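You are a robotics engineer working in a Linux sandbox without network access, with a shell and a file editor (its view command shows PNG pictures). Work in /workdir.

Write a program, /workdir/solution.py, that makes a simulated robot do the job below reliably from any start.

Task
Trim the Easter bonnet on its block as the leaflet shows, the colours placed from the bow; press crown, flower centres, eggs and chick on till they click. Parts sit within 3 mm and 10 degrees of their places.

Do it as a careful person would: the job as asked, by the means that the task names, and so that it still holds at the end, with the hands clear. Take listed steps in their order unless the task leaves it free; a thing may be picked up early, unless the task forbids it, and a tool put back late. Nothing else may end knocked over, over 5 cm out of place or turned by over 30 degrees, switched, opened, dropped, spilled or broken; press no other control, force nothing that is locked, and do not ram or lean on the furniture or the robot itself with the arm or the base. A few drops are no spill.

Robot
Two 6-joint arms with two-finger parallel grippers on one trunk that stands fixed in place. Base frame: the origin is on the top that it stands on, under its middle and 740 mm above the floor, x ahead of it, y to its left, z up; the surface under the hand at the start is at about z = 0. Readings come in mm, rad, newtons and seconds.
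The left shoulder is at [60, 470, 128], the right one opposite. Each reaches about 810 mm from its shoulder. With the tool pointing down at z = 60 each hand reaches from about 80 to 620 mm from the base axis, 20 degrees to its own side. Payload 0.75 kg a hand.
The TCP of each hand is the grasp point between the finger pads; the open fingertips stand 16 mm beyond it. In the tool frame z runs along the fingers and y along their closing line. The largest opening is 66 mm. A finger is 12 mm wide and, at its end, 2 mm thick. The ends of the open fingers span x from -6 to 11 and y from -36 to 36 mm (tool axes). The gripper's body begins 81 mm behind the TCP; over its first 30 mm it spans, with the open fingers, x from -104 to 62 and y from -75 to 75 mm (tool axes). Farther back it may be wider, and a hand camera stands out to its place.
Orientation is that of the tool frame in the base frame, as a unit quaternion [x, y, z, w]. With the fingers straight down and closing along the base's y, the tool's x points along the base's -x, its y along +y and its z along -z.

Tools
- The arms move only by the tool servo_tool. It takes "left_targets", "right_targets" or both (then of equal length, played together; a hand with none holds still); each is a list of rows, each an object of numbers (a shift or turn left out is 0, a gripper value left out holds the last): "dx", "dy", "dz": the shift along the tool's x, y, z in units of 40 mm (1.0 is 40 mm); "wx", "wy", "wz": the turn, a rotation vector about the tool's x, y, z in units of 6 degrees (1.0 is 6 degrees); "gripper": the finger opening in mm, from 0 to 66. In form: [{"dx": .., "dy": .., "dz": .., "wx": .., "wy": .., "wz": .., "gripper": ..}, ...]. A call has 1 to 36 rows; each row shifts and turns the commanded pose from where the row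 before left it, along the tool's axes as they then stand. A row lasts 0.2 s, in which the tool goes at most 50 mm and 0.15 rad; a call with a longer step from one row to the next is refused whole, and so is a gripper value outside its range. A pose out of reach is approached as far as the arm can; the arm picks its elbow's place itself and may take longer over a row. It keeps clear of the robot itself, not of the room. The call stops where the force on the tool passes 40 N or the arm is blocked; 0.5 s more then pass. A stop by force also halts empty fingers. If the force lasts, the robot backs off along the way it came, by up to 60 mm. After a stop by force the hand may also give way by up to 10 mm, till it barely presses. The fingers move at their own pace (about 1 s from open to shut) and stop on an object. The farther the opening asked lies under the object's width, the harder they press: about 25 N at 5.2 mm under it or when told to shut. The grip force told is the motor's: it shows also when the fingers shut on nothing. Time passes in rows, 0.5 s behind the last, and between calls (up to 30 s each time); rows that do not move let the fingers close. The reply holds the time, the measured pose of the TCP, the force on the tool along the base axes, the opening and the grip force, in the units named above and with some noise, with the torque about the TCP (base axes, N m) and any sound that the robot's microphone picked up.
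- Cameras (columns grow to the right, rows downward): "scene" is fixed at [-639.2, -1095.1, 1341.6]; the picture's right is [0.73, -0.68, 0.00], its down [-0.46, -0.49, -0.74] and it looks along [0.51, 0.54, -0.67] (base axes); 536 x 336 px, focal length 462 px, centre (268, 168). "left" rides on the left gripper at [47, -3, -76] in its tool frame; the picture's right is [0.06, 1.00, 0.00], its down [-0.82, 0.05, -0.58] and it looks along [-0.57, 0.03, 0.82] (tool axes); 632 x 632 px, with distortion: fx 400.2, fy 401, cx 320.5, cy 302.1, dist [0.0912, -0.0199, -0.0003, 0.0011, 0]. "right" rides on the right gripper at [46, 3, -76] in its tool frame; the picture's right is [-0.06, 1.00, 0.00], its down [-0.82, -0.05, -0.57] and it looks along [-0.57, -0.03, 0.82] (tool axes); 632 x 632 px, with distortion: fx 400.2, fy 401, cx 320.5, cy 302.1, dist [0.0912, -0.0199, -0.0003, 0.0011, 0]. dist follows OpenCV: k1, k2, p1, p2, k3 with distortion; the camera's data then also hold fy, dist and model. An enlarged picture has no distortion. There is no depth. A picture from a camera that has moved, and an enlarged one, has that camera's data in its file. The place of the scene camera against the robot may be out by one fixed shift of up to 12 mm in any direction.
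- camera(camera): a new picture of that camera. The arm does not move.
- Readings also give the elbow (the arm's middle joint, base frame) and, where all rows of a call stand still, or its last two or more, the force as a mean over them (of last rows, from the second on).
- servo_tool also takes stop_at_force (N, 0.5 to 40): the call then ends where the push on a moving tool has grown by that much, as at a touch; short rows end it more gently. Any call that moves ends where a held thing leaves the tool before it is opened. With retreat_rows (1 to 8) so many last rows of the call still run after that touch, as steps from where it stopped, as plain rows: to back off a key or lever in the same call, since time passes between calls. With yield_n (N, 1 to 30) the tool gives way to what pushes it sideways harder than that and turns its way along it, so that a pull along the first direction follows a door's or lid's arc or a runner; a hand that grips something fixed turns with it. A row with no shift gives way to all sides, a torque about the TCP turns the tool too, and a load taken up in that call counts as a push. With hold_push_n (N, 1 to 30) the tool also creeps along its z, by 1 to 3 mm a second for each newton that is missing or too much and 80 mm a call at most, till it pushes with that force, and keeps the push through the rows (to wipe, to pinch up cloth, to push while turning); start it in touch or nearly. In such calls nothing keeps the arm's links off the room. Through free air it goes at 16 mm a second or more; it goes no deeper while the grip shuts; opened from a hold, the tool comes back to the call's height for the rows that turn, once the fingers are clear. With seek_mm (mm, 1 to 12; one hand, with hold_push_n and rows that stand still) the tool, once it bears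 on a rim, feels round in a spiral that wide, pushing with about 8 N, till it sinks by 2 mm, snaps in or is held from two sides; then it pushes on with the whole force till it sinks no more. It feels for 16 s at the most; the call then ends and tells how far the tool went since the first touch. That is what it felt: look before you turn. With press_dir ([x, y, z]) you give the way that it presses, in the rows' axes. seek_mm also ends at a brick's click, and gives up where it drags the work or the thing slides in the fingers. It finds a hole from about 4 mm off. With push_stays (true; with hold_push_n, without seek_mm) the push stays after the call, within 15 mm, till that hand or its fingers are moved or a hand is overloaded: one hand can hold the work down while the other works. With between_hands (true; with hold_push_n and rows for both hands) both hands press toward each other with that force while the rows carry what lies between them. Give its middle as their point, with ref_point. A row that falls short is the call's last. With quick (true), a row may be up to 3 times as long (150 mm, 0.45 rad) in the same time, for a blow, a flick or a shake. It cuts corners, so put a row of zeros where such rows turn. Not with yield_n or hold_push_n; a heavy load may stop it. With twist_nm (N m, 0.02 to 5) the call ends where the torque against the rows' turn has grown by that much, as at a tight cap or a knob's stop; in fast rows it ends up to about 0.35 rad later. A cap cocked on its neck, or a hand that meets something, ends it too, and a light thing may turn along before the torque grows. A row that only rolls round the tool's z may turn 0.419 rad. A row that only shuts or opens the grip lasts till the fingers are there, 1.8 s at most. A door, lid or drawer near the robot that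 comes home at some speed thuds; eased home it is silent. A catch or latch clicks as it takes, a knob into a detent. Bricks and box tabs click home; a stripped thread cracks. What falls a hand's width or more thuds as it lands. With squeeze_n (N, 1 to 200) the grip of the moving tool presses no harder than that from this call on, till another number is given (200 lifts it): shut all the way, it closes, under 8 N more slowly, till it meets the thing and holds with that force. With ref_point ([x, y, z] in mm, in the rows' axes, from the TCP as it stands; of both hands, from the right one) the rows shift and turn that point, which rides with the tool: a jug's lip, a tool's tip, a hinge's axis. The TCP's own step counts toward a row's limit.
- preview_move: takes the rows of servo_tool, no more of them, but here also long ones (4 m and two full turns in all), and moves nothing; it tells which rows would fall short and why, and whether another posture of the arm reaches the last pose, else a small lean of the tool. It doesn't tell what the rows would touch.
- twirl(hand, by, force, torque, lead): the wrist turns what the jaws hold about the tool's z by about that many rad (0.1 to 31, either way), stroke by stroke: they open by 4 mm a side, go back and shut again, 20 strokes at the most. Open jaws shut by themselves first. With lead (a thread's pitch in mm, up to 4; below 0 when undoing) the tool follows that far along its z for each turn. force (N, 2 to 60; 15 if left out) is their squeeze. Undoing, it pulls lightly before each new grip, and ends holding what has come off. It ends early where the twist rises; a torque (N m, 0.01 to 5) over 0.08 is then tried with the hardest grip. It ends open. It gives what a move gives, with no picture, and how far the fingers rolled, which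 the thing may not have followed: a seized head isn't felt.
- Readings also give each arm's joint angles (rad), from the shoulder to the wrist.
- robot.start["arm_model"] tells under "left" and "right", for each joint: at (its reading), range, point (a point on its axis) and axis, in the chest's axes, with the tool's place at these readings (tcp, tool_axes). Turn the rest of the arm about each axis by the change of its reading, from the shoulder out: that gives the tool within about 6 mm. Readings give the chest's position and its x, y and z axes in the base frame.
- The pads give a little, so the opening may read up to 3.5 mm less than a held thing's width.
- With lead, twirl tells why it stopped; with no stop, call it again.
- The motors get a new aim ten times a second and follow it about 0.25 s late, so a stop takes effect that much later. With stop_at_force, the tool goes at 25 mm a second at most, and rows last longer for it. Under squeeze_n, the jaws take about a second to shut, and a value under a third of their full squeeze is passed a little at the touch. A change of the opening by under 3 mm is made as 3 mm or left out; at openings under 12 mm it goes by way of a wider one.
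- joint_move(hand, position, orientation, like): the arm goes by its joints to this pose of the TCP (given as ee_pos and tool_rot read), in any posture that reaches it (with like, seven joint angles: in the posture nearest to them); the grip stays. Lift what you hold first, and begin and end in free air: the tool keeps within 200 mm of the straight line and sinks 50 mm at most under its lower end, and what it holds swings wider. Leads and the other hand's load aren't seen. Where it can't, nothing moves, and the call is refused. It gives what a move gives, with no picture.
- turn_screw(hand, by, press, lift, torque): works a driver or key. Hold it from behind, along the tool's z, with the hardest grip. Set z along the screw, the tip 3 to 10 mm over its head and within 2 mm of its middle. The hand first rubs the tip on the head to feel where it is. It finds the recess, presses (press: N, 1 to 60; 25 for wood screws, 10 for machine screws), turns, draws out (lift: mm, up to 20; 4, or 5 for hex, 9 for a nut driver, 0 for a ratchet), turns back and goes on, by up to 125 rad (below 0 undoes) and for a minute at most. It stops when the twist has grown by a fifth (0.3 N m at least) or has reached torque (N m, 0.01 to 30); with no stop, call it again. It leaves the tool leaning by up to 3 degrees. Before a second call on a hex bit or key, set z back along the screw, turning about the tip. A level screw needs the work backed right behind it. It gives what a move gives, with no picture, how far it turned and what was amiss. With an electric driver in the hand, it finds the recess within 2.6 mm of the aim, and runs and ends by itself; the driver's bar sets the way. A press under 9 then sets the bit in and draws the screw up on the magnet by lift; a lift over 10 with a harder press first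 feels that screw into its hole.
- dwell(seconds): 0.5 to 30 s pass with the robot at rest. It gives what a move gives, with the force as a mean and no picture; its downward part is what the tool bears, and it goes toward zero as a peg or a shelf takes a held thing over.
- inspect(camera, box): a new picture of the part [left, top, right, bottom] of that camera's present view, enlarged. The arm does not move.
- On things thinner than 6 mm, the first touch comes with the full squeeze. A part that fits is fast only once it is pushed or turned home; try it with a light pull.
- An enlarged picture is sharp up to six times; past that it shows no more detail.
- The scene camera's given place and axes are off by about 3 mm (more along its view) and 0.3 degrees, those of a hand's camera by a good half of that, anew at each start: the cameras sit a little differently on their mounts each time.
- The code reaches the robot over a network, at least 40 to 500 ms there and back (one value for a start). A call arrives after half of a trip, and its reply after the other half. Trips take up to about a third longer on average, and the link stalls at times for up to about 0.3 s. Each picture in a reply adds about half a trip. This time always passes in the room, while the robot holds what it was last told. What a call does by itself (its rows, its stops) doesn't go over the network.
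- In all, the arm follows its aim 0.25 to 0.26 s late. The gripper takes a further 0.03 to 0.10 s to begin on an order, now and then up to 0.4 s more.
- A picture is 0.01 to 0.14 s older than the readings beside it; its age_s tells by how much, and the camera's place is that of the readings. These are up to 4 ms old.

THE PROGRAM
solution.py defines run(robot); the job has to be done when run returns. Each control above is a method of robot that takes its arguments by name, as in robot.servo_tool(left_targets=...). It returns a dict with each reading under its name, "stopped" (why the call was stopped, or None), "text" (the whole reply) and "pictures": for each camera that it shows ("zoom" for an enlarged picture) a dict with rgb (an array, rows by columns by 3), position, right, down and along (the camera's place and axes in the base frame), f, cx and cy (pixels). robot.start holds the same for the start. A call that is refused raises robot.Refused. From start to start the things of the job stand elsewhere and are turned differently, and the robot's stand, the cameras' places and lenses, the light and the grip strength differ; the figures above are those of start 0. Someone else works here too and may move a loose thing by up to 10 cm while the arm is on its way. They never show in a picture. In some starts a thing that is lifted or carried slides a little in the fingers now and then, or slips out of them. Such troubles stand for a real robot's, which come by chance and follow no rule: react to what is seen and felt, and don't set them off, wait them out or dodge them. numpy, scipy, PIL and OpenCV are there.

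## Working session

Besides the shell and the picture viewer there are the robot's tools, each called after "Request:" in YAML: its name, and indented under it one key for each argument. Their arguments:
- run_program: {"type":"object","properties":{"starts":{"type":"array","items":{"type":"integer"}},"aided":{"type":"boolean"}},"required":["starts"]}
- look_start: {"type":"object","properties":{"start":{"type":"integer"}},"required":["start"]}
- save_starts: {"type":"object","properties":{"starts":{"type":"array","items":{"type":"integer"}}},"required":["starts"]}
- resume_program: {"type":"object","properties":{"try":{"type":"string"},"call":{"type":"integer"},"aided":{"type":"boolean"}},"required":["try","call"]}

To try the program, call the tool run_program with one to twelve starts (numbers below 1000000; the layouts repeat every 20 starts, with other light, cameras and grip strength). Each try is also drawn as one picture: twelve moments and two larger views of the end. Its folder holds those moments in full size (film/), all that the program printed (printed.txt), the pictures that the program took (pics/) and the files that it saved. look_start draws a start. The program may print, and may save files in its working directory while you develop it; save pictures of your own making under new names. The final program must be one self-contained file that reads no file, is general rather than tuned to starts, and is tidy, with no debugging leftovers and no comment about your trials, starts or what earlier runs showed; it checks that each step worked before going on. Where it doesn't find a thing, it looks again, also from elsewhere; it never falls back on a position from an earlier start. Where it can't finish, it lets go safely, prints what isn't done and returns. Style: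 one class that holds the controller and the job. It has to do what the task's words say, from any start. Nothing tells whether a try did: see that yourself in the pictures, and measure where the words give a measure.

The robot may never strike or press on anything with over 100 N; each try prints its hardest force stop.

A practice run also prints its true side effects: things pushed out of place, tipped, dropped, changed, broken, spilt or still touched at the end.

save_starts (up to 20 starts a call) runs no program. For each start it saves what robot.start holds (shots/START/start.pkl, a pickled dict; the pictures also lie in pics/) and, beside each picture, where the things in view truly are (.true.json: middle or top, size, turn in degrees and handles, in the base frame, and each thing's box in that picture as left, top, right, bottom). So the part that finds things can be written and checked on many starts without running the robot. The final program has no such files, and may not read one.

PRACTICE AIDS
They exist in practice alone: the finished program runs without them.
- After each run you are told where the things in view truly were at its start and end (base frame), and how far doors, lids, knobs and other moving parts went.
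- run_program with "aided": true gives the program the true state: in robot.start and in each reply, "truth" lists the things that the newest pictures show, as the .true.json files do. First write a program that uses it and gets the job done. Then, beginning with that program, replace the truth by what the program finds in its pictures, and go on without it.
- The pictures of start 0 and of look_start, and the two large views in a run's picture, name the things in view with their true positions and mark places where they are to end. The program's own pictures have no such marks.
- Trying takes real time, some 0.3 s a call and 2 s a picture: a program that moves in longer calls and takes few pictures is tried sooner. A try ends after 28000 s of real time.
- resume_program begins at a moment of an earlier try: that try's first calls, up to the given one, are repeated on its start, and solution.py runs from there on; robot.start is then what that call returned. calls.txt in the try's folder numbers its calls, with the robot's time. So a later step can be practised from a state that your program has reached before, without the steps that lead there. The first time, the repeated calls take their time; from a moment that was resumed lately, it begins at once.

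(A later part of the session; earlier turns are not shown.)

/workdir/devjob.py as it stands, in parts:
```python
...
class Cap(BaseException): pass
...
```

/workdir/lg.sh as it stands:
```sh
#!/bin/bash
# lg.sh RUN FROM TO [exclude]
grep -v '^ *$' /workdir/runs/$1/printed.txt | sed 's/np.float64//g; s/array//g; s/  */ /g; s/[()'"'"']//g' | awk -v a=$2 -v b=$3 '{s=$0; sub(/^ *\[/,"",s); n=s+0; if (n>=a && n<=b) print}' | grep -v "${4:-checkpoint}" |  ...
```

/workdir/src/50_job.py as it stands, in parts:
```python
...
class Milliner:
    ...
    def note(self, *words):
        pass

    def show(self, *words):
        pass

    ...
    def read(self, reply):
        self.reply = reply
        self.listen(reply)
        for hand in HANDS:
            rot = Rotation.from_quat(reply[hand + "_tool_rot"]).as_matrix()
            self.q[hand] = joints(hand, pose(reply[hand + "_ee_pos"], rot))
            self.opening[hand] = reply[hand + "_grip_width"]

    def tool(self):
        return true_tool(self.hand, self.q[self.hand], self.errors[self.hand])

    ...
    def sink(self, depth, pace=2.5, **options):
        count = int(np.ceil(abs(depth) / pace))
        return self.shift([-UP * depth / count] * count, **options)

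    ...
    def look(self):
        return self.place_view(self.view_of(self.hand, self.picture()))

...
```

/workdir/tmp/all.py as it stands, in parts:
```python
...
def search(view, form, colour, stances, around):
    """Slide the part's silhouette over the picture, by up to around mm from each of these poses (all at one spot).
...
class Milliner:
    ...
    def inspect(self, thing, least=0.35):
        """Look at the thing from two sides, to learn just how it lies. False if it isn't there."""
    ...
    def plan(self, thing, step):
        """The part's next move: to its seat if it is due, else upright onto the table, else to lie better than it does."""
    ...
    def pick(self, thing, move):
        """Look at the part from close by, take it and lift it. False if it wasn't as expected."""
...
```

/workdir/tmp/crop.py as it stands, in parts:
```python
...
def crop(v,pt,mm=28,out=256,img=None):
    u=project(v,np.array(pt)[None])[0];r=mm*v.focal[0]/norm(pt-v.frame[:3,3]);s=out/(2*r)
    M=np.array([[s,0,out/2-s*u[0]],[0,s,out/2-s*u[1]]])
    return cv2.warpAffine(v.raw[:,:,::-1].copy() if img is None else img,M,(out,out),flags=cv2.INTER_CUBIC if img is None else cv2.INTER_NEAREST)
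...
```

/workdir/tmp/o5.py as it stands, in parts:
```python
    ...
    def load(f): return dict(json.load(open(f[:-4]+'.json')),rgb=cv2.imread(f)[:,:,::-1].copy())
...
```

```bash
cd /workdir; cat src/50_job.py
```

```text
# ---------------------------------------------------------------- the job

# The leaflet's steps: the part, and the angle of its pin counter-clockwise from the bow (None: in the middle).
STEMS, PEGS = (80, 200, 320), (20, 140, 260)
STEPS = [(("brim", "straw"), None), (("crown", "straw"), None), (("band", "lilac"), None),
         *((("leaf", "green"), angle) for angle in STEMS),
         *((("large", colour), angle) for colour, angle in zip(("pink", "lilac", "purple"), STEMS)),
         *((("small", colour), angle) for colour, angle in zip(("purple", "white", "pink"), STEMS)),
         *((("centre", "gold"), angle) for angle in STEMS),
         *((("egg", colour), angle) for colour, angle in zip(("blue", "orange", "lime"), PEGS)),
         (("nest", "brown"), None), (("chick", "gold"), None)]
# For each part: the height of its seat over the brim's underside, that of the tip it slips over, and its turn from the bow.
SEATS = {"brim": (0, 27.5, 0), "crown": (DECK, 27.5, 0), "band": (DECK, DECK + CROWN_TOP, 0),
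         "leaf": (3.3, STEM_TOP, 30), "large": (6.4, STEM_TOP, 0), "small": (9.3, STEM_TOP, 30),
         "centre": (11.7, STEM_TOP, 0), "egg": (DECK, PEG_TOP, 0),
         "nest": (38.3, DECK + CROWN_PIN_TOP, 0), "chick": (41, DECK + CROWN_PIN_TOP, 0)}
# The parts that click home: the point where fingertips can press them, and how far apart the fingers are for that.
CLICKING = {"crown": (UP * CROWN_TOP, 28), "centre": (UP * 24, 0), "egg": (UP * 33.9, 0), "chick": (HEAD + UP * 9.4, 0)}
PATIENCE = 70    # actions that one step may take
MISHAPS = (RuntimeError, ValueError, cv2.error)
BRIM_SLACK = [5, 5, 1, 0.006, 0.006, 0.1]
# Places to look from: bearing and distance from the shoulder, height, and the tool's lean, roll and sideways lean.
HOME = (10, 300, 300, 0, 0, 0)
LOOKOUTS = [(10, 300, 310, -8, 0, 0), (35, 290, 310, -8, 0, 0), (60, 300, 300, -10, 30, 10), (85, 330, 290, -5, -30, -10),
            (85, 460, 230, 0, 60, 0), (65, 480, 220, 0, -70, 20), (50, 420, 260, -5, -110, 0), (45, 380, 250, -10, 70, -25),
            (20, 350, 280, -5, 120, 0), (10, 330, 300, 0, 90, 0), (10, 400, 260, -5, 60, 0), (40, 460, 260, 25, 0, 0)]
RUN_IN = 11.
ROW_UNITS = np.repeat([40, 6 * DEG], 3)
SAG = np.array([0, -2.65, -2.5, -12, -12, 0]) / 1000     # how far each joint's aim has to lead it for each N m of weight,
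STICK = np.array([4.8, 2.5, 7.2, 1.8, 1.8, 4]) / 1000       # how far to overcome its friction,
DRAG = np.array([0, 1.3, 0, 0, 0, 0]) / 1000            # and how much that grows with the weight


def lookout(hand, bearing, distance, height, lean, roll, side):
    """Joint angles for a place to look from; the left arm's are mirrored."""
    bearing, roll, side = np.array([bearing, roll, side]) * DEG * (-1 if hand == "left" else 1)
    rot = spin(2, bearing) @ spin(0, side) @ downward(0, lean * DEG) @ spin(2, roll)
    return joints(hand, pose(SHOULDER[hand] * [1, 1, 0] + spin(2, bearing) @ [distance, 0, height], rot))


def seat_of(step, brim):
    (kind, _), angle = step
    height, _, twist = SEATS[kind]
    place = spin(2, (angle or 0) * DEG) @ [ORBIT * (angle is not None), 0, height]
    return brim @ standing(place, twist * DEG)


class Milliner:
    """Drives both arms and trims the bonnet."""

    def __init__(self, robot):
        self.robot = robot
        self.q, self.command, self.opening, self.given_mounts, self.tables = {}, {}, {}, {}, {}
        self.errors = {hand: np.zeros(len(ERROR_SPREAD)) for hand in HANDS}
        self.things, self.failed, self.heights, self.field, self.wall = [], [], None, None, np.inf
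        self.adrift = set()     # the hands whose aim isn't known exactly since a stop
        self.hand, self.held, self.clicked, self.mishap = "left", None, False, None
        self.read(robot.start)
        for hand in HANDS:
            self.given_mounts[hand] = inv(links(hand, self.q[hand])[0]) @ given_frame(robot.start["pictures"][hand])
        self.mounts = dict(self.given_mounts)

    def note(self, *words):
        pass

    def show(self, *words):
        pass

    # ------------------------------------------------------------ moving

    def listen(self, reply):
        self.clicked |= any(word in str(reply.get("heard")) for word in ("snap", "click"))

    def read(self, reply):
        self.reply = reply
        self.listen(reply)
        for hand in HANDS:
            rot = Rotation.from_quat(reply[hand + "_tool_rot"]).as_matrix()
            self.q[hand] = joints(hand, pose(reply[hand + "_ee_pos"], rot))
            self.opening[hand] = reply[hand + "_grip_width"]

    def tool(self):
        return true_tool(self.hand, self.q[self.hand], self.errors[self.hand])

    def solve(self, tools, hand=None):
        return true_joints(hand or self.hand, tools, self.errors[hand or self.hand])

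    def leeway(self, q, hand=None):
        """Below zero, these joint angles are out of reach."""
        return leeway(hand or self.hand, q, self.wall)

    def near(self, tool):
        """Joint angles for that pose, with the tool leaning outward as much as it takes to reach it."""
        axis = np.cross(tool[:3, 3] - SHOULDER[self.hand], UP)
        q = self.solve(np.array([nudged(tool, np.r_[0, 0, 0, axis / norm(axis) * lean * DEG]) for lean in range(0, 30, 3)]))
        return q[np.argmax(np.minimum(self.leeway(q), 0.04))]

    def play(self, aims, opening=None, may_stop=False, **options):
        """Send the working arm's aim through these poses, one a row. False if it was stopped, where that may be."""
        hand, ends, aims = self.hand, [self.command[self.hand], *aims], []
        for start, end in zip(ends, ends[1:]):
            step = gap(end, start)
            aims += [*between(start, end, 2 + int(max(norm(step[:3]) / 45, norm(step[3:]) / 0.14)))[1:]]
        for first in range(0, len(aims), 36):
            rows, command = [], self.command[hand]
            for tool in aims[first:first + 36]:
                step = gap(inv(command) @ tool, pose())
                step = np.r_[step[:3].round(1), step[3:].round(3)]
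                command = command @ nudged(pose(), step)
                rows.append(dict(zip(("dx", "dy", "dz", "wx", "wy", "wz"), (step / ROW_UNITS).tolist())))
            if opening is not None:
                rows[0]["gripper"] = float(np.clip(opening, 0, WIDEST))
            self.read(self.robot.servo_tool(**{hand + "_targets": rows}, **options))
            self.command[hand] = links(hand, self.q[hand])[0] if self.reply["stopped"] else command
            if self.reply["stopped"] or "out of reach" in self.reply["text"]:
                self.adrift.add(hand)
            if self.reply["stopped"] and not may_stop:
                raise RuntimeError(self.reply["stopped"])
            if self.reply["stopped"]:
                return False
        return True

    def follow(self, path, pace, opening=None, **options):
        """Move along a joint path at that many mm a row, leading the soft joints by what weight and friction take."""
        if self.leeway(path).min() < -0.1:
            raise RuntimeError("the way is out of reach")
        walked = np.r_[0, np.cumsum(strides(self.hand, path))]
        ease = 0.3 * (walked[-1] > 2 * pace)
        count = int(np.ceil(walked[-1] / pace * (1 + ease)))
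        shares = np.arange(1, count + 1) / count
        shares = shares - ease * np.sin(2 * np.pi * shares) / (2 * np.pi)
        rows = np.array([np.interp(shares * walked[-1], walked, joint) for joint in path.T]).T
        ways = np.clip(np.diff(rows, axis=0, prepend=path[:1]) * count / 0.001, -1, 1)
        rows, ways = np.vstack([rows, rows[-1], rows[-1], rows[-1]]), np.vstack([ways, ways[-1], ways[-1], np.zeros(6)])
        weight = gravity(self.hand, rows)
        return self.play(links(self.hand, rows + SAG * weight + ways * (STICK + DRAG * np.abs(weight)))[0], opening, **options)

    def glide(self, tool, pace=10., opening=None, **options):
        """Move the TCP straight to that pose."""
        return self.follow(self.solve(between(self.tool(), tool)), pace, opening, **options)

    def shift(self, steps, **options):
        """Shift the aim by these steps, one a row, without turning it; the joints then trail it steadily."""
        return self.play(shifted(self.command[self.hand], np.cumsum(steps, 0)), **options)

    def sink(self, depth, pace=2.5, **options):
        count = int(np.ceil(abs(depth) / pace))
        return self.shift([-UP * depth / count] * count, **options)

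    def lower(self, tool, beyond=0.):
        """Sink to the height of that pose or till something is in the way. How much is left to go."""
        left = self.tool()[2, 3] - tool[2, 3]
        for limit in (np.inf, 3, 3, 3):
            depth = min(left + beyond, limit)
            if depth < 0.8:
                break
            self.sink(depth)
            before, left = left, self.tool()[2, 3] - tool[2, 3]
            if before - left < 0.25 * depth:
                break
        return left

    def relax(self):
        self.glide(self.tool())

    def alight(self, tool, beyond=0.):
        """Lower the hand to that pose and let it rest; again if the joints have stuck or slipped. How much is left to go."""
        for _ in range(3):
            if self.tool()[2, 3] < tool[2, 3]:
                self.note("TOO LOW", self.tool()[2, 3] - tool[2, 3])
                self.sink(-10)
            left = self.lower(tool, beyond)
            self.relax()
            if left > 3 or -2 - beyond < self.tool()[2, 3] - tool[2, 3] < 2:
                break
        return left

    def settle(self, tool, point=FINGERTIP, tolerance=0.5):
        """Come down to that pose from above, and again with a better aim till that point of the tool is in its place."""
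        self.glide(shifted(tool, UP * RUN_IN))
        q, arm = self.q[self.hand], (tool[:3, 3] - SHOULDER[self.hand]) * [1, 1, 0]
        trail = gap(*links(self.hand, q + np.outer([1, 0], STICK * [0, 1, 1, 0, -1, 0]))[0])[:3]
        self.shift([(trail - UP * RUN_IN) / 5] * 5)
        for attempt in range(7):
            off = (carry(tool, point[None]) - carry(self.tool(), point[None]))[0]
            if norm(off * [1, 1, 0.25]) < tolerance * (1 + attempt / 10):
                break
            swing = np.cross(UP, arm)
            swing *= STICK[0] * np.clip(swing @ off / norm(arm) / 0.4, -1, 1)
            self.shift([UP * RUN_IN + 0.8 * off + swing, 0 * UP, 0 * UP, -swing, *np.outer([0.3, 0.25, 0.2, 0.15, 0.1], -UP * RUN_IN)])
        self.note("settled", attempt, off)

    def rise(self, height, pace=8.):
        self.follow(np.array([self.near(shifted(self.tool(), UP * lift)) for lift in np.linspace(0, height, 6)]), pace)

    def set_fingers(self, opening, rows=1, **options):
        return self.play(self.command[self.hand][None].repeat(rows, 0), opening, True, **options)

    def grip(self, width=0.):
        """Shut the fingers hard, or with just the force that pinches a soft part to that width."""
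        for force in (1, 1.5, 2, 2.5, 3, 4, 5) if width else [200]:
            self.set_fingers(0, 6 if width else 2, squeeze_n=force)
            if width and self.opening[self.hand] <= width:
                break

    def room(self, *ignored, hollow=False):
        """All that is in the way but these things; the space under the bonnet's brim counts as free only if hollow."""
        posts = [np.zeros((0, 5))]
        for thing in self.things:
            if thing.known != LOST and all(thing is not other for other in (*ignored, self.held)):
                posts.append(posts_of(thing))
                if hollow and thing.step and thing.kind == "brim":
                    posts[-1][0, 3:] = BLOCK_TOP + 3, BLOCK_TOP - 9
        return SimpleNamespace(field=self.field, posts=np.vstack(posts))

    def headroom(self, path, opening=0.):
        """How far the hand and what it holds stay off all things, at each of these joint angles."""
        balls = hand_balls(max(opening, self.opening[self.hand]))
        if self.held:
            points = carry(self.held.hold, part_points(self.held.kind))
            balls = np.vstack([balls, np.c_[points, np.zeros(len(points))]])
        return leeway_in(self.room(), true_tool(self.hand, path, self.errors[self.hand]), balls)

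    def route(self, goal, opening):
        """The best joint path to these joint angles that clears the room: lifted and drawn in as far as it needs to be."""
        hand = self.hand
        ends = np.array([self.q[hand], goal])
        tools, best = true_tool(hand, ends, self.errors[hand]), (np.inf, None)
        inward = (SHOULDER[hand] - tools[:, :3, 3]) * [1, 1, 0]
        for level, pull in ((level, pull) for level in (0, 60, 85, 110, 140, 180, 240) for pull in (0, 0.1, 0.25)):
            lifted = shifted(tools, np.maximum(level - tools[:, 2, 3:], 0) * UP + pull * inward)
            corners = np.vstack([ends[0], self.solve(lifted) if level or pull else ends, ends[1]])
            if np.isnan(corners).any():
                continue
            path = np.vstack([np.linspace(a, b, n, endpoint=False) for a, b, n in zip(corners, corners[1:], (8, 50, 8))] + [goal])
            free, steps = self.headroom(path, opening), strides(hand, path)
            walked = np.r_[0, np.cumsum(steps)]
            wanted = np.minimum(14, np.minimum(free[0] + 0.3 * walked, free[-1] + 0.3 * (walked[-1] - walked)))
            cost = walked[-1] + 40 * max(0, np.max(wanted - free)) ** 2
            cost += 1e7 * max(0, min(0, self.leeway(ends).min()) - 0.01 - self.leeway(path).min())
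            best = min(best, (cost, path), key=lambda pair: pair[0])
        self.note("route", round(best[0]), round(strides(hand, best[1]).sum()))
        return best[1]

    def travel(self, goal, opening=None):
        """Go to these joint angles, clear of all things."""
        if self.leeway(goal) < -0.05:
            raise RuntimeError("the place is out of reach")
        if self.hand in self.adrift:
            self.jump(self.q[self.hand] if self.leeway(self.q[self.hand]) > -0.1 else lookout(self.hand, *HOME))
        self.follow(self.route(goal, opening or 0), 20 if self.held else 26, opening)
        if norm(links(self.hand, goal)[0][:3, 3] - self.reply[self.hand + "_ee_pos"]) > 40:
            self.adrift.add(self.hand)
            raise RuntimeError("the arm didn't get there")
        q = self.q[self.hand]
        if norm(gap(self.command[self.hand], links(self.hand, q + SAG * gravity(self.hand, q))[0])[:3]) > 6:
            self.note("DRIFT", gap(self.command[self.hand], links(self.hand, q + SAG * gravity(self.hand, q))[0])[:3])
            self.jump(goal)

    def jump(self, q):
        """Let the robot itself take the arm to these joint angles, which gives it a known aim."""
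        hand = self.hand
        aim = links(hand, q + SAG * gravity(hand, q))[0]
        like = np.insert(q * ([-1, 1, 1, -1, 1, -1] if hand == "left" else 1), 2, 0)
        self.read(self.robot.joint_move(hand=hand, position=aim[:3, 3].tolist(), like=like.tolist(),
                                        orientation=Rotation.from_matrix(aim[:3, :3]).as_quat().tolist()))
        self.command[hand] = aim
        self.adrift.discard(hand)

    def use(self, hand):
        """Let this hand do the work, with the other one out of its way."""
        if hand != self.hand:
            self.travel(lookout(self.hand, *HOME))
            self.hand = hand

    # ------------------------------------------------------------ looking

    def picture(self):
        reply = self.robot.camera(camera=self.hand)
        self.listen(reply)
        return reply["pictures"][self.hand]

    def view_of(self, hand, picture):
        view = make_view(picture, self.tables[hand])
        view.hand, view.q = hand, joints(hand, view.frame @ inv(self.given_mounts[hand]))
        return view

    def place_view(self, view):
        view.tool = true_tool(view.hand, view.q, self.errors[view.hand])
        view.frame = view.tool @ self.mounts[view.hand]
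        hide(view, fingers(self.opening[view.hand], (0, 20, 40, 60, 85)), view.tool)
        return view

    def look(self):
        return self.place_view(self.view_of(self.hand, self.picture()))

    def survey(self):
        """Look the table over with both hands; from that, learn the arms' errors, the things' places and the room."""
        for self.hand in HANDS[::-1]:
            self.jump(lookout(self.hand, *HOME))
        views = []
        for self.hand in HANDS:
            pictures = []
            for place in [*LOOKOUTS, HOME]:
                self.follow(np.linspace(self.q[self.hand], lookout(self.hand, *place), 20), 26)
                pictures += [self.picture()] if place != HOME else []
            self.tables[self.hand] = table_colour(pictures)
            own = [self.view_of(self.hand, picture) for picture in pictures]
            self.mounts[self.hand] = mount_by_fingers(own, self.mounts[self.hand], WIDEST)
            views += [self.place_view(view) for view in own]
        plain = [sort for sort in COUNT if sort[0] not in ROLLING]
        for doubt, sorts in ((1., [sort for sort in plain if sort[0] in ("block", "brim", "large", "leaf")]), (0.2, plain)):
            sightings = [found for view in views for found in spot(view, sorts, doubt)]
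            sure = [found for found in sightings if found.quality > 0.6 and found.bare > 0.4 and found.shown > 0.45]
            self.errors = calibrate(sure, self.mounts, self.errors)[0]
            local = [inv(found.view.frame) @ found.frame for found in sightings]
            views = [self.place_view(view) for view in views]
            for found, frame in zip(sightings, local):
                found.frame = found.view.frame @ frame
        sightings += [found for view in views for found in spot(view, [sort for sort in COUNT if sort[0] in ROLLING])]
        self.things = gather(sightings, views)
        self.heights, self.wall = chart_room(views, [thing for thing in self.things if thing.known != LOST])
        self.field = distance_field(self.heights)

    def the(self, kind):
        return next(thing for thing in self.things if thing.kind == kind)

    def without(self, view, things):
        """The picture with these things blotted out."""
        view = altered(view)
        for thing in things:
            hide(view, SHAPES[thing.kind], view.tool @ thing.hold if thing is self.held else thing.frame, 4)
        return view
```

```bash
cd /workdir; W=150 ./lg.sh 065_start11 1170 1263 'checkpoint\|route' | grep -v "hold\|bonnet" ; grep -n -B42 "no click" runs/065_start19/printed.txt | sed 's/  */ /g' | cut -c1-130 | grep -v "route\|settled"
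```

```text
[1171 2470s l] refit chick 0.77 0.97 [-0.27 0.04 0.36 -0.33 -0.37 -0.39] 0.99 1
[1176 2480s l] settled 3 [ 0.23 0.44 -0.61]
[1177 2480s l] refit chick 0.76 0.98 [ 0.14 0.27 0.45 -0.17 -0.17 0.05] 0.99 1
[1180 2485s l] refit chick 0.61 0.97 [-0.12 0.54 0.12 0.72 0.23 -0.25] 0.99 1
[1181 2488s l] gripped chick 0.31 19.8 1.3 [0.63 1.36 0.74]
[1189 2503s l] below nest, brown 1.0
[1194 2514s l] settled 3 [0.04 0.48 0.47]
[1197 2517s l] entered [-0.72 -0.87 0.32 -1.59 3.32 -0.37] [0.1, -0.6, 3.3]
[1197 2517s l] lowered 0 [ 0.93 -0.08 5.75 -1.59 3.32 -0.37] [0.1, -0.6, 3.3]
[1204 2533s l] inspect chick, gold 0.64 0.98 0.63 [325.78 157.52 103.11] 5 82.44
[1204 2533s l] face 2 0.36 18.0 0.33
[1206 2540s l] face 3 0.63 19.0 0.67
[1206 2540s l] in_place chick [-1.17 0.72 2.05 0.62 -0.37 2.71]
[1209 2554s l] refit chick 0.67 0.98 [-0.11 0.02 0.38 0.13 0.6 -1.27] 0.99 1
[1213 2562s l] settled 1 [ 0.28 -0.63 -0.69]
[1215 2564s l] press [ 0.73 -0.86 -1.02] [1.7, -2.0, 9.3]
[1216 2565s l] press [ 1.79 -1.42 -1.45] [2.3, -2.9, 10.6]
[1217 2566s l] press [ 2.52 -1.96 -1.91] [2.3, -2.7, 12.7]
[1218 2567s l] press [ 1.12 -0.41 -7.49] [0.3, -1.1, 8.6]
[1219 2568s l] press [ 1.57 -0.9 -8.19] [1.0, -0.8, 10.7]
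[1220 2569s l] press [ 2.73 -2.26 -9.58] [1.2, -0.5, 13.3]
[1221 2570s l] press [ 3.89 -3. -10.73] [1.8, -1.0, 15.1]
[1225 2579s l] refit chick 0.67 0.97 [-0.57 -0.46 -0.36 -0.79 -0.89 -0.09] 0.99 1
[1231 2592s l] settled 3 [-0.67 0.45 -1.55]
[1234 2595s l] press [-0.38 0.39 -3. ] [1.6, -0.6, 3.2]
[1235 2596s l] press [ 0.04 0.19 -4.4 ] [0.2, 0.4, 3.2]
[1236 2597s l] press [ 0.38 -0.47 -6.83] [1.1, -0.3, 4.9]
[1237 2598s l] press [ 1.02 -0.55 -7.75] [1.4, -1.3, 9.2]
[1238 2599s l] press [ 2.17 -1.41 -8.48] [3.0, -2.3, 12.3]
[1239 2600s l] press [ 3.02 -1.96 -9.11] [3.0, -3.0, 12.6]
[1240 2601s l] press [ 4.28 -2.03 -10.04] [2.8, -2.0, 16.2]
[1245 2616s l] refit chick 0.75 0.94 [ 1.38 0.22 0.07 0.32 -0.88 0.48] 0.99 2
[1251 2628s l] settled 3 [0.2 0.08 0.01]
[1253 2630s l] press [ 0.33 -0.09 -1.51] [1.0, -1.1, 3.4]
[1254 2631s l] press [ 0.56 -0.38 -2.51] [1.2, 0.0, 3.8]
[1255 2632s l] press [ 1.31 -1.16 -5.12] [0.5, -0.8, 4.6]
[1256 2633s l] press [ 1.74 -1.54 -6.93] [2.4, -2.1, 9.4]
[1257 2634s l] press [ 2.66 -1.49 -8.11] [2.0, -2.9, 11.2]
[1258 2635s l] press [ 3.11 -1.96 -9.02] [2.7, -2.1, 12.9]
[1259 2636s l] press [ 3.54 -2.13 -9.45] [1.3, -1.7, 15.6]
[1260 2637s l] press [ 4.39 -2.29 -9.79] [1.9, -1.0, 17.6]
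[1261 2638s l] press [ 5.63 -2.76 -10.21] [3.0, -1.2, 18.9]
[1263 2642s l] DONE chick, gold, None
569-[944 1955s r] refit egg 0.75 0.85 [ 0.62 0.3 0.62 -0.18 -0.74 -0.04] 0.99 1
571-[952 1969s r] press [ 0.58 0.8 -0.8 ] [0.7, 2.0, 6.7]
572-[953 1970s r] press [ 0.77 1.59 -0.82] [1.7, 3.8, 10.5]
573-[954 1971s r] press [ 0.74 2. -1.01] [1.7, 3.9, 13.2]
574-[955 1972s r] press [ 0.72 2.51 -1.7 ] [0.7, 3.7, 13.3]
575-[956 1973s r] press [ 0.9 2.91 -2.1 ] [0.2, 2.3, 16.0]
576-[957 1974s r] press [ 1.07 3.42 -2.09] [-0.1, 0.7, 17.9]
577-[958 1975s r] press [ 1.14 3.51 -2.1 ] [-0.4, 0.8, 20.1]
578-[959 1976s r] press [ 1.23 3.82 -2.19] [0.1, -0.3, 22.7]
579-[960 1977s r] press [ 1.31 4.22 -2.19] [-1.1, -1.1, 26.7]
580-[961 1978s r] press [ 1.4 4.52 -2.2 ] [-2.3, -4.2, 30.1]
581-[962 1979s r] press [ 1.37 4.53 -2.18] [-2.9, -6.3, 31.0]
582-[963 1980s r] press [ 1.46 4.74 -2.27] [-2.1, -4.3, 33.5]
583-[969 2002s r] refit egg 0.88 0.86 [ 1.55 5.11 -1.06 -0.36 -0.51 0.12] 0.99 0
585-[977 2013s r] press [ 0.48 1. -0.01] [1.5, 3.2, 9.5]
586-[978 2014s r] press [ 0.66 1.5 -0.3 ] [1.7, 4.4, 12.2]
587-[979 2015s r] press [ 0.63 2.1 -0.51] [1.6, 2.6, 13.9]
588-[980 2016s r] press [ 0.91 2.59 -0.93] [0.4, 2.6, 15.2]
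589-[981 2017s r] press [ 1.19 2.6 -1.2 ] [1.3, 2.0, 16.4]
590-[982 2018s r] press [ 1.48 2.81 -1.19] [0.5, 0.7, 18.3]
591-[983 2019s r] press [ 1.65 3. -1.3 ] [-0.9, -2.0, 21.4]
592-[984 2020s r] press [ 1.83 3.3 -1.29] [0.5, -1.0, 23.4]
593-[985 2021s r] press [ 2.21 3.5 -1.38] [-0.5, -1.0, 27.2]
594-[986 2022s r] press [ 2.39 3.61 -1.38] [-1.2, -3.8, 28.1]
595-[987 2023s r] press [ 2.38 3.51 -1.47] [-4.1, -8.3, 30.9]
596-[988 2024s r] press [ 2.56 3.81 -1.57] [0.2, -4.3, 35.7]
597-[993 2041s r] refit egg 0.8 0.85 [ 1.37 1.57 0.59 -0.57 -0.78 0.85] 0.99 1
599-[1000 2052s r] press [ 0.58 1.2 -0.2 ] [3.7, 6.1, 8.5]
600-[1001 2053s r] press [ 0.68 1.4 -0.3 ] [2.4, 6.3, 10.8]
601-[1002 2054s r] press [ 0.75 1.6 -0.5 ] [1.6, 3.9, 12.9]
602-[1003 2055s r] press [ 0.93 1.9 -0.7 ] [1.5, 5.0, 13.7]
603-[1004 2056s r] press [ 1.41 2.4 -1.1 ] [1.3, 3.7, 14.5]
604-[1005 2057s r] press [ 1.49 2.7 -1.2 ] [0.1, 2.9, 16.1]
605-[1006 2058s r] press [ 1.57 2.9 -1.3 ] [1.0, 1.1, 18.9]
606-[1007 2059s r] press [ 1.36 3.31 -1.3 ] [0.7, -0.6, 20.5]
607-[1008 2060s r] press [ 1.55 3.51 -1.4 ] [-0.2, -1.6, 24.3]
608-[1009 2061s r] press [ 1.62 3.63 -1.47] [-0.6, -1.0, 26.7]
609-[1010 2062s r] press [ 1.7 3.82 -1.6 ] [-0.2, -1.4, 29.3]
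610-[1011 2063s r] press [ 1.99 3.83 -1.57] [-0.9, -4.1, 33.0]
611:The blue egg was pressed hard, but no click was heard.
--
708-[1182 2415s r] in_place egg [ 0.91 2.62 0.47 3.71 -1.53 -6.17]
709-[1185 2428s l] refit egg 0.6 0.88 [ 0.66 -0.72 -2.24 -0.53 -0.18 -0.67] 0.99 4
711-[1192 2439s l] press [ 0.42 -0.68 -0.44] [2.1, -2.4, 9.7]
712-[1193 2440s l] press [ 0.56 -1.32 -0.33] [1.2, -2.2, 11.2]
713-[1194 2441s l] press [ 1.22 -1.79 -0.64] [0.9, -0.9, 13.2]
714-[1195 2442s l] press [ 1.33 -1.68 -0.73] [-0.8, -1.0, 14.9]
715-[1196 2443s l] press [ 1.46 -1.83 -0.66] [-1.5, 1.0, 17.0]
716-[1197 2444s l] press [ 1.48 -1.89 -0.6 ] [-1.3, 1.5, 18.7]
717-[1198 2445s l] press [ 1.68 -2.06 -0.68] [-2.0, 3.5, 20.8]
718-[1199 2446s l] press [ 1.91 -2.34 -0.74] [-3.4, 5.0, 24.2]
719-[1200 2447s l] press [ 2.04 -2.51 -0.68] [-4.0, 4.6, 27.5]
720-[1201 2448s l] press [ 2.16 -2.69 -0.64] [-5.1, 6.3, 29.4]
721-[1202 2449s l] press [ 2.46 -2.77 -0.42] [-7.5, 8.0, 32.5]
722-[1206 2458s l] refit egg 0.76 0.9 [ 2.58 -2.13 -0.1 -0.13 0.15 0.62] 0.98 4
724-[1212 2466s l] press [0.21 0.14 0.18] [2.8, -5.7, 8.7]
725-[1213 2467s l] press [ 0.4 -0.15 0.1 ] [2.7, -3.6, 9.4]
726-[1214 2468s l] press [ 0.51 -0.63 -0.23] [1.4, -2.9, 12.1]
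727-[1215 2469s l] press [ 1.32 -1.52 -0.67] [2.0, -3.6, 13.6]
728-[1216 2470s l] press [ 1.32 -1.69 -0.71] [1.1, -3.4, 15.1]
729-[1217 2471s l] press [ 1.43 -1.98 -0.74] [-0.8, -1.1, 16.9]
730-[1218 2472s l] press [ 1.84 -2.05 -0.62] [-2.1, -0.6, 18.5]
731-[1219 2473s l] press [ 1.84 -2.22 -0.57] [-1.6, 1.2, 20.3]
732-[1220 2474s l] press [ 1.94 -2.41 -0.64] [-2.3, 1.7, 23.5]
733-[1221 2475s l] press [ 2.02 -2.9 -0.65] [-3.7, 3.4, 26.1]
734-[1222 2476s l] press [ 2.22 -3.09 -0.62] [-3.8, 4.3, 28.5]
735-[1223 2477s l] press [ 2.32 -3.25 -0.67] [-4.0, 5.0, 31.8]
736-[1227 2488s l] refit egg 0.74 0.91 [ 0.58 -4.19 -1.4 -1.16 0.52 -0.53] 0.99 3
738-[1234 2499s l] press [ 0.31 -0.68 -0.15] [2.6, -3.5, 10.4]
739-[1235 2500s l] press [ 0.49 -0.94 -0.23] [3.3, -2.7, 11.9]
740-[1236 2501s l] press [ 0.53 -1.11 -0.46] [2.4, -2.2, 12.1]
741-[1237 2502s l] press [ 0.94 -1.39 -0.63] [0.7, -1.3, 14.5]
742-[1238 2503s l] press [ 1.14 -1.68 -0.41] [0.6, -0.3, 14.9]
743-[1239 2504s l] press [ 1.19 -1.64 -0.44] [1.3, 0.8, 16.9]
744-[1240 2505s l] press [ 1.36 -1.71 -0.35] [-0.8, 1.8, 19.2]
745-[1241 2506s l] press [ 1.57 -2. -0.42] [-1.1, 2.2, 23.3]
746-[1242 2507s l] press [ 1.98 -2.29 -0.39] [-2.2, 3.6, 24.7]
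747-[1243 2508s l] press [ 2.02 -2.35 -0.43] [-2.3, 4.1, 28.2]
748-[1244 2509s l] press [ 2.26 -2.53 -0.38] [-2.9, 6.0, 30.5]
749-[1245 2510s l] press [ 2.51 -2.71 -0.41] [-3.7, 6.5, 31.5]
750:The lime egg was pressed hard, but no click was heard.
```

```bash
cd /workdir; W=200 ./lg.sh 065_start19 905 952 'checkpoint\|route' ; echo; W=200 ./lg.sh 065_start19 1140 1186 'checkpoint\|route'; grep -c "" runs/065_start19/calls.txt; sed -n '925,935p' runs/065_start19/calls.txt | cut -c1-300; grep -n -i "heard\|sound\|snap\|pop" runs/065_start19/printed.txt | cut -c1-160; grep -n -i "heard\|sound\|snap\|pop" runs/065_start11/printed.txt | cut -c1-160
```

```text
[906 1888s r] gripped egg 0.31 21.8 2.0 [-0.44 2.87 0.57]
[908 1891s r] hold 0.69 0.95 [ 0.13 0.41 0.03 -0.17 0.38 -0.42] 21.8
[910 1896s r] hold 0.78 0.95 [ 0.03 0.05 0.44 -0.1 0.83 -0.95] 21.8
[910 1896s r] bonnet 0.93 51.0 [-0.11 0.93 -0.05 0.27 0.39 -0.97] 40.6
[913 1900s r] hold 0.76 0.95 [ 0.11 0.09 0.05 -0.44 0.65 -0.47] 21.8
[913 1900s r] bonnet 0.95 135.0 [-0.05 -0.01 -0.32 -0.06 0.01 -0.2 ] 40.28
[918 1911s r] settled 3 [-0.01 0.02 0.12]
[921 1914s r] hold 0.73 0.87 [-0.05 0.15 -0.66 -0.46 -5.93 0.76] 21.8
[921 1914s r] entered [-0.3 0.91 -0.05 -2.31 -5.16 -0.14] [1.1, 0.8, 3.6]
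[923 1917s r] lowered -1.82 [-2.16 1.95 -1.82 -2.23 -5.29 -0.05] [-0.3, 0.8, 6.6]
[925 1919s r] press [ 0.18 -0.02 -0.72] [2.0, 3.6, 9.9]
[926 1920s r] press [ 0.15 0.2 -1.6 ] [1.0, 1.6, 12.3]
[927 1921s r] press [ 0.32 0.51 -2.29] [1.2, 0.5, 12.6]
[928 1922s r] press [ 0.39 0.81 -3.29] [0.9, 1.3, 15.0]
[929 1923s r] press [ 0.85 1.11 -4.39] [0.0, -1.3, 16.1]
[930 1924s r] press [ 0.94 1.43 -5.66] [0.7, -2.0, 17.9]
[931 1925s r] press [ 1.01 1.51 -6.68] [-0.8, -2.2, 18.6]
[932 1926s r] press [ 1.07 1.82 -6.88] [-0.2, -2.4, 22.5]
[933 1927s r] press [ 1.06 2.43 -6.78] [-1.4, -3.0, 26.1]
[934 1928s r] press [ 1.44 3.03 -6.78] [-1.6, -4.7, 27.7]
[941 1942s r] inspect egg, blue 0.89 0.86 0.73 [274.31 -13.37 60.2 ] 1 43.04
[941 1942s r] in_place egg [ 0.09 1.91 -0.24 0.8 0.93 5.53]
[944 1955s r] refit egg 0.75 0.85 [ 0.62 0.3 0.62 -0.18 -0.74 -0.04] 0.99 1
[949 1966s r] settled 2 [-0.71 -0.17 -1.42]
[952 1969s r] press [ 0.58 0.8 -0.8 ] [0.7, 2.0, 6.7]

[1141 2342s r] settled 1 [-0.14 -0.25 -0.89]
[1142 2342s r] refit egg 0.82 0.98 [ 0.23 -0.25 -0.3 0.12 -0.26 0.47] 0.99 0
[1145 2348s r] refit egg 0.93 0.98 [ 0.06 0.36 0.03 0.1 -0.12 0.49] 0.99 0
[1146 2351s r] gripped egg 0.23 21.8 1.2 [-1.09 0.79 -0.02]
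[1148 2353s r] hold 0.92 0.98 [ 1.4 0.18 0.4 0.14 0.02 -0.42] 21.8
[1151 2363s r] hold 0.91 0.95 [ 0.12 -0.03 0.35 -0.03 0.97 0.47] 21.8
[1151 2363s r] bonnet 0.91 40.0 [-0.84 0.48 0.69 -0.1 0.12 0.56] 40.45
[1154 2368s r] hold 0.96 0.96 [-1.26 -0.13 1.03 0.26 -1.47 0.21] 21.8
[1154 2368s r] bonnet 0.97 132.0 [ 0.26 -0.08 -0.04 0.12 -0.07 -0. ] 40.41
[1159 2379s r] settled 3 [-0.24 0.11 -1.4 ]
[1161 2381s r] hold 0.95 0.96 [-0.12 0.02 -0.05 -0.09 -0.52 -0.41] 21.8
[1161 2381s r] entered [ 0.08 -0.41 0.46 -0.22 0.26 0.75] [5.3, 9.5, 2.0]
[1163 2384s r] lowered -0.41 [-0.34 -0.68 -0.41 0.02 0.21 0.9 ] [3.2, 5.7, 0.8]
[1165 2386s r] press [0.08 0.21 0. ] [-1.1, -0.5, -0.2]
[1166 2387s r] press [ 0.67 0.91 -0.09] [2.2, 5.8, 3.5]
[1167 2388s r] press [ 1.14 1.23 -1.07] [4.1, 6.6, 6.8]
[1168 2389s r] press [ 1.23 1.24 -1.95] [1.9, 6.1, 9.2]
[1169 2390s r] press [ 1.29 1.26 -2.14] [2.2, 4.3, 11.3]
[1170 2391s r] press [ 1.46 1.36 -2.36] [1.5, 3.2, 12.8]
[1171 2392s r] press [ 1.54 1.47 -2.45] [0.7, 2.4, 14.4]
[1172 2393s r] press [ 1.72 1.59 -2.41] [0.1, 0.0, 15.1]
[1173 2394s r] press [ 1.78 1.71 -2.61] [-0.9, -0.3, 16.6]
[1174 2395s r] press [ 2.26 2.43 -2.78] [-1.0, -2.4, 18.7]
[1182 2415s r] inspect egg, lime 0.76 0.87 0.63 [386.89 26.69 61.23] 4 43.79
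[1182 2415s r] in_place egg [ 0.91 2.62 0.47 3.71 -1.53 -6.17]
[1185 2428s l] refit egg 0.6 0.88 [ 0.66 -0.72 -2.24 -0.53 -0.18 -0.67] 0.99 4
1374
925 1918.7 s servo_tool
926 1919.7 s servo_tool
927 1920.7 s servo_tool
928 1921.7 s servo_tool
929 1922.8 s servo_tool
930 1923.8 s servo_tool
931 1924.8 s servo_tool
932 1925.8 s servo_tool
933 1926.8 s servo_tool
934 1927.8 s servo_tool
935 1929.2 s servo_tool
68:  [130] TEXT ['heard: snap'] ['heard']
343:  [563] TEXT ['heard: snap'] ['heard']
411:  [667] TEXT ['heard: snap'] ['heard']
508:  [834] TEXT ['heard: snap'] ['heard']
611:The blue egg was pressed hard, but no click was heard.
647:  [1081] TEXT ['heard: snap'] ['heard']
750:The lime egg was pressed hard, but no click was heard.
820:  [1370] TEXT ['heard: snap'] ['heard']
57:  [119] TEXT ['heard: snap'] ['heard']
377:  [667] TEXT ['heard: snap'] ['heard']
435:  [763] TEXT ['heard: snap'] ['heard']
486:  [859] TEXT ['heard: snap'] ['heard']
522:  [932] TEXT ['heard: snap'] ['heard']
559:  [1000] TEXT ['heard: snap'] ['heard']
598:  [1065] TEXT ['heard: snap'] ['heard']
704:The gold chick was pressed hard, but no click was heard.
```

```bash
cd /workdir; ls runs/065_start19 | grep -v "^[dv]_\|^ck_"; cat > tmp/n3.py <<'E'
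exec(open('/workdir/tmp/crop.py').read())
run,name,a,b=sys.argv[1:5]
for n in sorted(int(f.split('_')[-1][:-4]) for f in glob.glob(f'/workdir/runs/{run}/v_*.pkl')):
    if int(a)<=n<=int(b):
        d=pickle.load(open(f'/workdir/runs/{run}/v_{n}.pkl','rb'))
        print(n,[(t['name'],t['centre'],t.get('yaw'),t.get('tilt'),t.get('foot_top_z')) for t in d['truth'] if any(w in t['name'] for w in name.split(','))])
E
python tmp/n3.py 065_start19 egg 921 1400 | awk 'NR%2==1' | cut -c1-260;  python tmp/n3.py 065_start11 chick 1197 1300; grep -h "no click" runs/0[456]*/printed.txt | sort | uniq -c
```

```text
calls.txt
film
film.png
pics
printed.txt
solution.py
921 []
941 []
969 []
1015 []
1022 []
1029 []
1036 []
1049 []
1060 []
1065 []
1086 []
1091 []
1097 []
1103 []
1114 []
1121 []
1127 []
1138 []
1145 []
1151 []
1161 []
1182 []
1206 []
1249 []
1256 []
1262 []
1276 []
1284 []
1288 []
1296 []
1302 []
1314 []
1321 []
1329 []
1335 []
1349 []
1356 []
1197 [('felt chick', [328.0, 161.0, 108.0], 106.0, 1, [88.0, 129.0])]
1202 [('felt chick', [327.0, 161.0, 104.0], 108.0, 0, [84.0, 124.0])]
1204 [('felt chick', [327.0, 161.0, 104.0], 108.0, 0, [84.0, 124.0])]
1206 [('felt chick', [327.0, 161.0, 104.0], 108.0, 0, [84.0, 124.0])]
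1209 [('felt chick', [327.0, 161.0, 104.0], 108.0, 0, [84.0, 124.0])]
1225 [('felt chick', [327.0, 161.0, 102.0], 109.0, 0, [82.0, 123.0])]
1245 [('felt chick', [327.0, 161.0, 102.0], 109.0, 0, [82.0, 123.0])]
1266 [('felt chick', [327.0, 161.0, 102.0], 109.0, 0, [82.0, 123.0])]
      1 The blue egg was pressed hard, but no click was heard.
      1 The gold chick was pressed hard, but no click was heard.
      1 The lime egg was pressed hard, but no click was heard.
```

```bash
cd /workdir; python tmp/n3.py 065_start19 blue,lime,green 921 1000 | cut -c1-400; python - <<'E'
import glob,re
for run in sorted(glob.glob('/workdir/runs/06*_start*'))+sorted(glob.glob('/workdir/runs/058_start*')):
    L=open(run+'/printed.txt').read().split('\n');out=[]
    for i,l in enumerate(L):
        if 'heard: snap' in l:
            prev=[x for x in L[max(0,i-1):i] if ' press ' in x]; nxt=[x for x in L[i+1:i+2] if ' press ' in x]
            done=[x for x in L[i:] if 'DONE' in x][:1]
            k=re.search(r"DONE \(\('(\w+)', '(\w)",done[0]) if done else None
            f=lambda x: re.findall(r"([-\d.]+)\]$",x[0])[0] if x else '-'
            out.append(f"{k[1][:3]+k[2] if k else '?'}:{f(prev)}/{f(nxt)}")
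    print(run[-11:],*out)
E
```

```text
921 []
939 []
941 []
944 []
969 []
993 []
/060_start0
/061_start0
/062_start6
/063_start6
/064_start6
/065_start0 cros:-/- ceng:-/12.0 ceng:12.7/13.6 ceng:13.8/13.0 eggb:16.0/13.7 eggo:15.6/17.7 eggl:16.0/17.7 chig:11.7/13.8
/065_start1 cros:-/9.0 ceng:16.5/18.9 ceng:13.6/12.7 ceng:13.6/14.9 eggb:15.0/14.6 eggo:19.1/19.8 eggl:14.4/17.1
065_start10 cros:-/- ceng:-/14.3 ceng:-/15.6 ceng:-/- eggb:13.2/18.1 eggo:17.6/21.4 eggl:14.8/19.1 chig:14.0/17.1
065_start11 cros:-/- ceng:-/15.8 ceng:-/13.8 ceng:14.2/16.3 eggb:14.5/16.1 eggo:17.9/19.8 eggl:13.8/15.6
065_start12 cros:-/- ceng:13.2/13.4 ceng:14.9/15.0 ceng:12.5/16.5 eggb:13.4/13.9 eggo:19.3/23.3 eggl:14.7/16.8 chig:14.1/15.3
065_start13 cros:-/- ceng:14.9/15.3 ceng:13.1/15.5 ceng:15.4/17.2 eggb:17.6/19.7 eggo:15.5/15.7 eggl:17.9/21.3 chig:11.5/13.8
065_start15 cros:-/- ceng:16.2/15.4 ceng:15.1/18.3 ceng:12.6/13.3 eggb:14.5/16.1 eggo:17.7/21.1 eggl:17.2/16.8 chig:15.8/18.7
065_start19 cros:30.6/29.6 ceng:14.9/15.2 ceng:14.1/15.3 ceng:15.6/17.1 eggo:15.0/16.2 chig:14.3/15.4
/065_start4 cros:-/12.7 ceng:12.7/15.4 ceng:14.5/16.0
/065_start6 cros:-/11.7 ceng:17.6/22.9 ceng:13.5/16.3 ceng:13.1/18.1 eggb:13.0/11.7 eggo:14.8/14.6 eggl:16.3/16.6 chig:13.0/15.0
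/065_start7 cros:-/- ceng:16.0/18.7 ceng:-/14.4 ceng:15.1/20.3 eggb:13.6/17.2 eggo:17.5/20.5 eggl:17.5/19.4 chig:11.9/13.7
/065_start8 cros:-/- ceng:-/16.0 ceng:-/- ceng:-/14.4 eggb:17.1/19.9 eggo:17.5/20.0 eggl:19.1/24.2 chig:12.3/12.4
/058_start0 cros:6.5/11.8
/058_start1 cros:-/-
058_start10 cros:-/-
058_start13 cros:-/10.3 ceng:13.8/13.0
058_start14 cros:-/13.1
058_start16 cros:-/- ceng:-/13.8 ceng:-/14.8 ceng:-/- eggb:13.1/19.5 eggo:18.7/19.0 eggl:15.5/17.9 chig:12.4/14.6
058_start17 cros:-/- ceng:-/18.4 ceng:-/15.7 ceng:-/- eggb:15.4/22.8 eggo:17.9/21.0 eggl:12.6/21.9 chig:13.4/14.9
/058_start2 cros:-/11.9 ceng:14.4/14.6 ceng:15.1/17.4 ceng:13.9/14.5 eggb:13.6/14.4 eggo:18.0/18.7 eggl:19.4/20.0 chig:13.3/15.9
/058_start3 cros:-/- ceng:14.1/16.7 ceng:-/11.6 ceng:-/15.4 eggb:16.8/20.4 eggo:12.9/13.4 eggl:17.4/17.4 chig:15.4/24.3
/058_start5 cros:-/- ceng:12.9/13.6 ceng:-/15.1 ceng:-/16.1 eggb:15.0/14.8 eggo:16.2/16.8 eggl:15.8/19.1 chig:15.4/18.1
/058_start6 cros:-/11.6
/058_start9 cros:-/- ceng:13.9/14.7 ceng:13.5/15.6 ceng:16.5/16.8 eggb:13.5/15.6 eggo:17.3/18.1 eggl:17.1/17.1 chig:15.6/15.7
```

```bash
cd /workdir; python tmp/n3.py 065_start19 e 941 941 | cut -c1-1500; python tmp/n3.py 065_start19 e 1356 1400 | cut -c1-2500; grep -n "TEXT" runs/065_start19/printed.txt | cut -c1-250
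```

```text
941 [('wooden hat block', [335.0, -16.0, 34.0], -81.0, 0, [0.0, 67.0]), ('bonnet brim', [334.0, -16.0, 53.0], -119.0, 0, [40.0, 67.0]), ('yarn nest', [394.0, 301.0, 7.0], -82.0, 0, [0.0, 13.0]), ('felt leaf ring', [399.0, -26.0, 49.0], -117.0, 0, [43.0, 55.0]), ('large pink flower', [293.0, -68.0, 55.0], 97.0, 0, [46.0, 63.0]), ('small purple flower', [292.0, -68.0, 58.0], 67.0, 0, [49.0, 66.0]), ('felt leaf ring', [293.0, -68.0, 49.0], 63.0, 0, [43.0, 55.0]), ('large lilac flower', [399.0, -26.0, 55.0], -147.0, 0, [46.0, 63.0]), ('small white flower', [399.0, -26.0, 58.0], -117.0, 0, [49.0, 66.0]), ('felt leaf ring', [309.0, 45.0, 49.0], 2.0, 0, [43.0, 55.0]), ('large purple flower', [309.0, 46.0, 55.0], 34.0, 0, [46.0, 63.0]), ('small pink flower', [309.0, 45.0, 58.0], -56.0, 0, [49.0, 66.0]), ('bonnet crown', [334.0, -16.0, 69.0], -80.0, 0, [43.0, 95.0]), ('felt chick', [417.0, 209.0, 12.0], -48.0, 97, [-9.0, 33.0]), ('flower centre', [310.0, 46.0, 65.0], -178.0, 0, [52.0, 78.0])]
1356 [('wooden hat block', [337.0, -15.0, 34.0], -83.0, 0, [0.0, 67.0]), ('bonnet brim', [337.0, -15.0, 53.0], -128.0, 0, [40.0, 67.0]), ('yarn nest', [338.0, -14.0, 86.0], 34.0, 0, [79.0, 92.0]), ('felt leaf ring', [400.0, -34.0, 49.0], -126.0, 0, [43.0, 55.0]), ('large pink flower', [288.0, -58.0, 55.0], 87.0, 0, [46.0, 63.0]), ('small purple flower', [288.0, -58.0, 58.0], 57.0, 0, [49.0, 66.0]), ('felt leaf ring', [288.0, -58.0, 49.0], 53.0, 0, [43.0, 55.0]), ('large lilac flower', [400.0, -35.0, 55.0], -156.0, 0, [46.0, 63.0]), ('small white flower', [400.0, -35.0, 58.0], -126.0, 0, [49.0, 66.0]), ('felt leaf ring', [323.0, 51.0, 49.0], -7.0, 0, [43.0, 55.0]), ('large purple flower', [324.0, 51.0, 55.0], 25.0, 0, [46.0, 63.0]), ('small pink flower', [324.0, 51.0, 58.0], -65.0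, 0, [49.0, 66.0]), ('bonnet crown', [337.0, -15.0, 69.0], -89.0, 0, [43.0, 95.0]), ('felt chick', [337.0, -14.0, 104.0], -125.0, 0, [84.0, 124.0]), ('flower centre', [324.0, 50.0, 65.0], 172.0, 0, [52.0, 78.0])]
1374 [('wooden hat block', [337.0, -15.0, 34.0], -83.0, 0, [0.0, 67.0]), ('bonnet brim', [337.0, -14.0, 53.0], -128.0, 0, [40.0, 67.0]), ('yarn nest', [338.0, -14.0, 86.0], 34.0, 0, [79.0, 92.0]), ('felt leaf ring', [400.0, -34.0, 49.0], -126.0, 0, [43.0, 55.0]), ('large pink flower', [288.0, -57.0, 55.0], 87.0, 0, [46.0, 63.0]), ('small purple flower', [288.0, -57.0, 58.0], 57.0, 0, [49.0, 66.0]), ('felt leaf ring', [288.0, -58.0, 49.0], 53.0, 0, [43.0, 55.0]), ('large lilac flower', [400.0, -34.0, 55.0], -156.0, 0, [46.0, 63.0]), ('small white flower', [400.0, -34.0, 58.0], -126.0, 0, [49.0, 66.0]), ('felt leaf ring', [324.0, 51.0, 49.0], -7.0, 0, [43.0, 55.0]), ('large purple flower', [324.0, 51.0, 55.0], 24.0, 0, [46.0, 63.0]), ('small pink flower', [324.0, 51.0, 58.0], -65.0, 0, [49.0, 66.0]), ('bonnet crown', [337.0, -14.0, 69.0], -89.0, 0, [43.0, 95.0]), ('felt chick', [337.0, -14.0, 103.0], -127.0, 0, [82.0, 123.0]), ('flower centre', [324.0, 51.0, 65.0], 172.0, 0, [52.0, 78.0])]
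68:  [130] TEXT ['heard: snap'] ['heard']
343:  [563] TEXT ['heard: snap'] ['heard']
411:  [667] TEXT ['heard: snap'] ['heard']
508:  [834] TEXT ['heard: snap'] ['heard']
647:  [1081] TEXT ['heard: snap'] ['heard']
820:  [1370] TEXT ['heard: snap'] ['heard']
```

```bash
cd /workdir; cat exp/h2.py; cat mk.sh; cat exp/full.py; ls runs/065_start19/ck_*; grep -c MISHAP runs/065_start19/printed.txt; grep MISHAP runs/065_start19/printed.txt | cut -c1-200
```

```text
class Loud(Dev):
    def play(s,*a,**k):
        r=super().play(*a,**k);h=s.hand;q=s.q[h]
        print('   ',s.robot.n,traceback.extract_stack()[-3].name,traceback.extract_stack()[-4].name,'pos',np.round(s.reply[h+'_ee_pos'],1),'aim-neutral',gap(s.command[h],links(h,q+SAG*gravity(h,q))[0])[:3].round(1),s.reply[h+'_force'],s.opening[h],'q',np.round(s.reply[h+'_joint angles'],3) if h+'_joint angles' in s.reply else '')
        return r
def run(robot):
    t0=robot.start['time_s']
    m=Loud(robot,'/workdir/runs/058_start0/ck_303.pkl' if t0<700 else '/workdir/runs/058_start6/ck_472.pkl');m.robot.cap=t0+(60 if t0<700 else 45)
    try:
        for _ in range(5): m.attempt(m.advance)
    except Cap: pass
    print(' '*3100)
#!/bin/bash
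cd /workdir; cat src/*.py devjob.py $1 > solution.py; python -m py_compile solution.py
class Dev2(Dev):
    def survey(s):
        super().survey();s.save('survey')
        for t in s.things: print('THING',t.sort,middle(t.kind,t.frame).round(1),round(tilt(t.frame)/DEG),t.known)
def run(robot):
    t0=time.time();m=Dev2(robot);m.robot.cap=4300;end=''
    try:
        m.work();m.show(m.look())
    except Cap: end='CAP'
    except Exception: end=traceback.format_exc()[-600:];print(traceback.format_exc())
    print(' '*3100,'END',end,'undone',len(m.undone()),'mishaps',getattr(m,'mishaps',0),m.robot.n,'calls',round(m.robot.time),'s sim',round(time.time()-t0),'s real',round(time.process_time()),'s cpu')
runs/065_start19/ck_1013.pkl
runs/065_start19/ck_1084.pkl
runs/065_start19/ck_1247.pkl
runs/065_start19/ck_1282.pkl
runs/065_start19/ck_133.pkl
runs/065_start19/ck_1372.pkl
runs/065_start19/ck_165.pkl
runs/065_start19/ck_204.pkl
runs/065_start19/ck_245.pkl
runs/065_start19/ck_277.pkl
runs/065_start19/ck_309.pkl
runs/065_start19/ck_345.pkl
runs/065_start19/ck_396.pkl
runs/065_start19/ck_432.pkl
runs/065_start19/ck_468.pkl
runs/065_start19/ck_500.pkl
runs/065_start19/ck_54.pkl
runs/065_start19/ck_568.pkl
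runs/065_start19/ck_672.pkl
runs/065_start19/ck_839.pkl
runs/065_start19/ck_88.pkl
0
```

```bash
cd /workdir; cat > exp/k1.py <<'E'
class Pull(Dev):
    def rise(s,height,pace=8.):
        if s.held and not getattr(s,'pulled',0):
            s.pulled=1
            for k in range(6):
                s.sink(-3,1.5);v=s.look();s.note('pull',s.tool()[:3,3],s.reply[s.hand+'_force'],s.opening[s.hand],[(t['name'],t['centre'],t['tilt']) for t in s.robot.truth if 'egg' in t['name'] or 'brim' in t['name']]);s.show(v)
            raise Cap()
        super().rise(height,pace)
def run(robot):
    m=Pull(robot,'/workdir/runs/065_start19/ck_1013.pkl');m.robot.cap=robot.start['time_s']+150
    egg=[t for t in m.things if t.sort==('egg','blue')][0];step=egg.step;egg.step=None
    try:
        m.inspect(egg)
        for _ in range(3):
            if m.pick(egg,m.plan(egg,step)): break
    except Cap: pass
E
./mk.sh exp/k1.py
```

```text
(no output)
```

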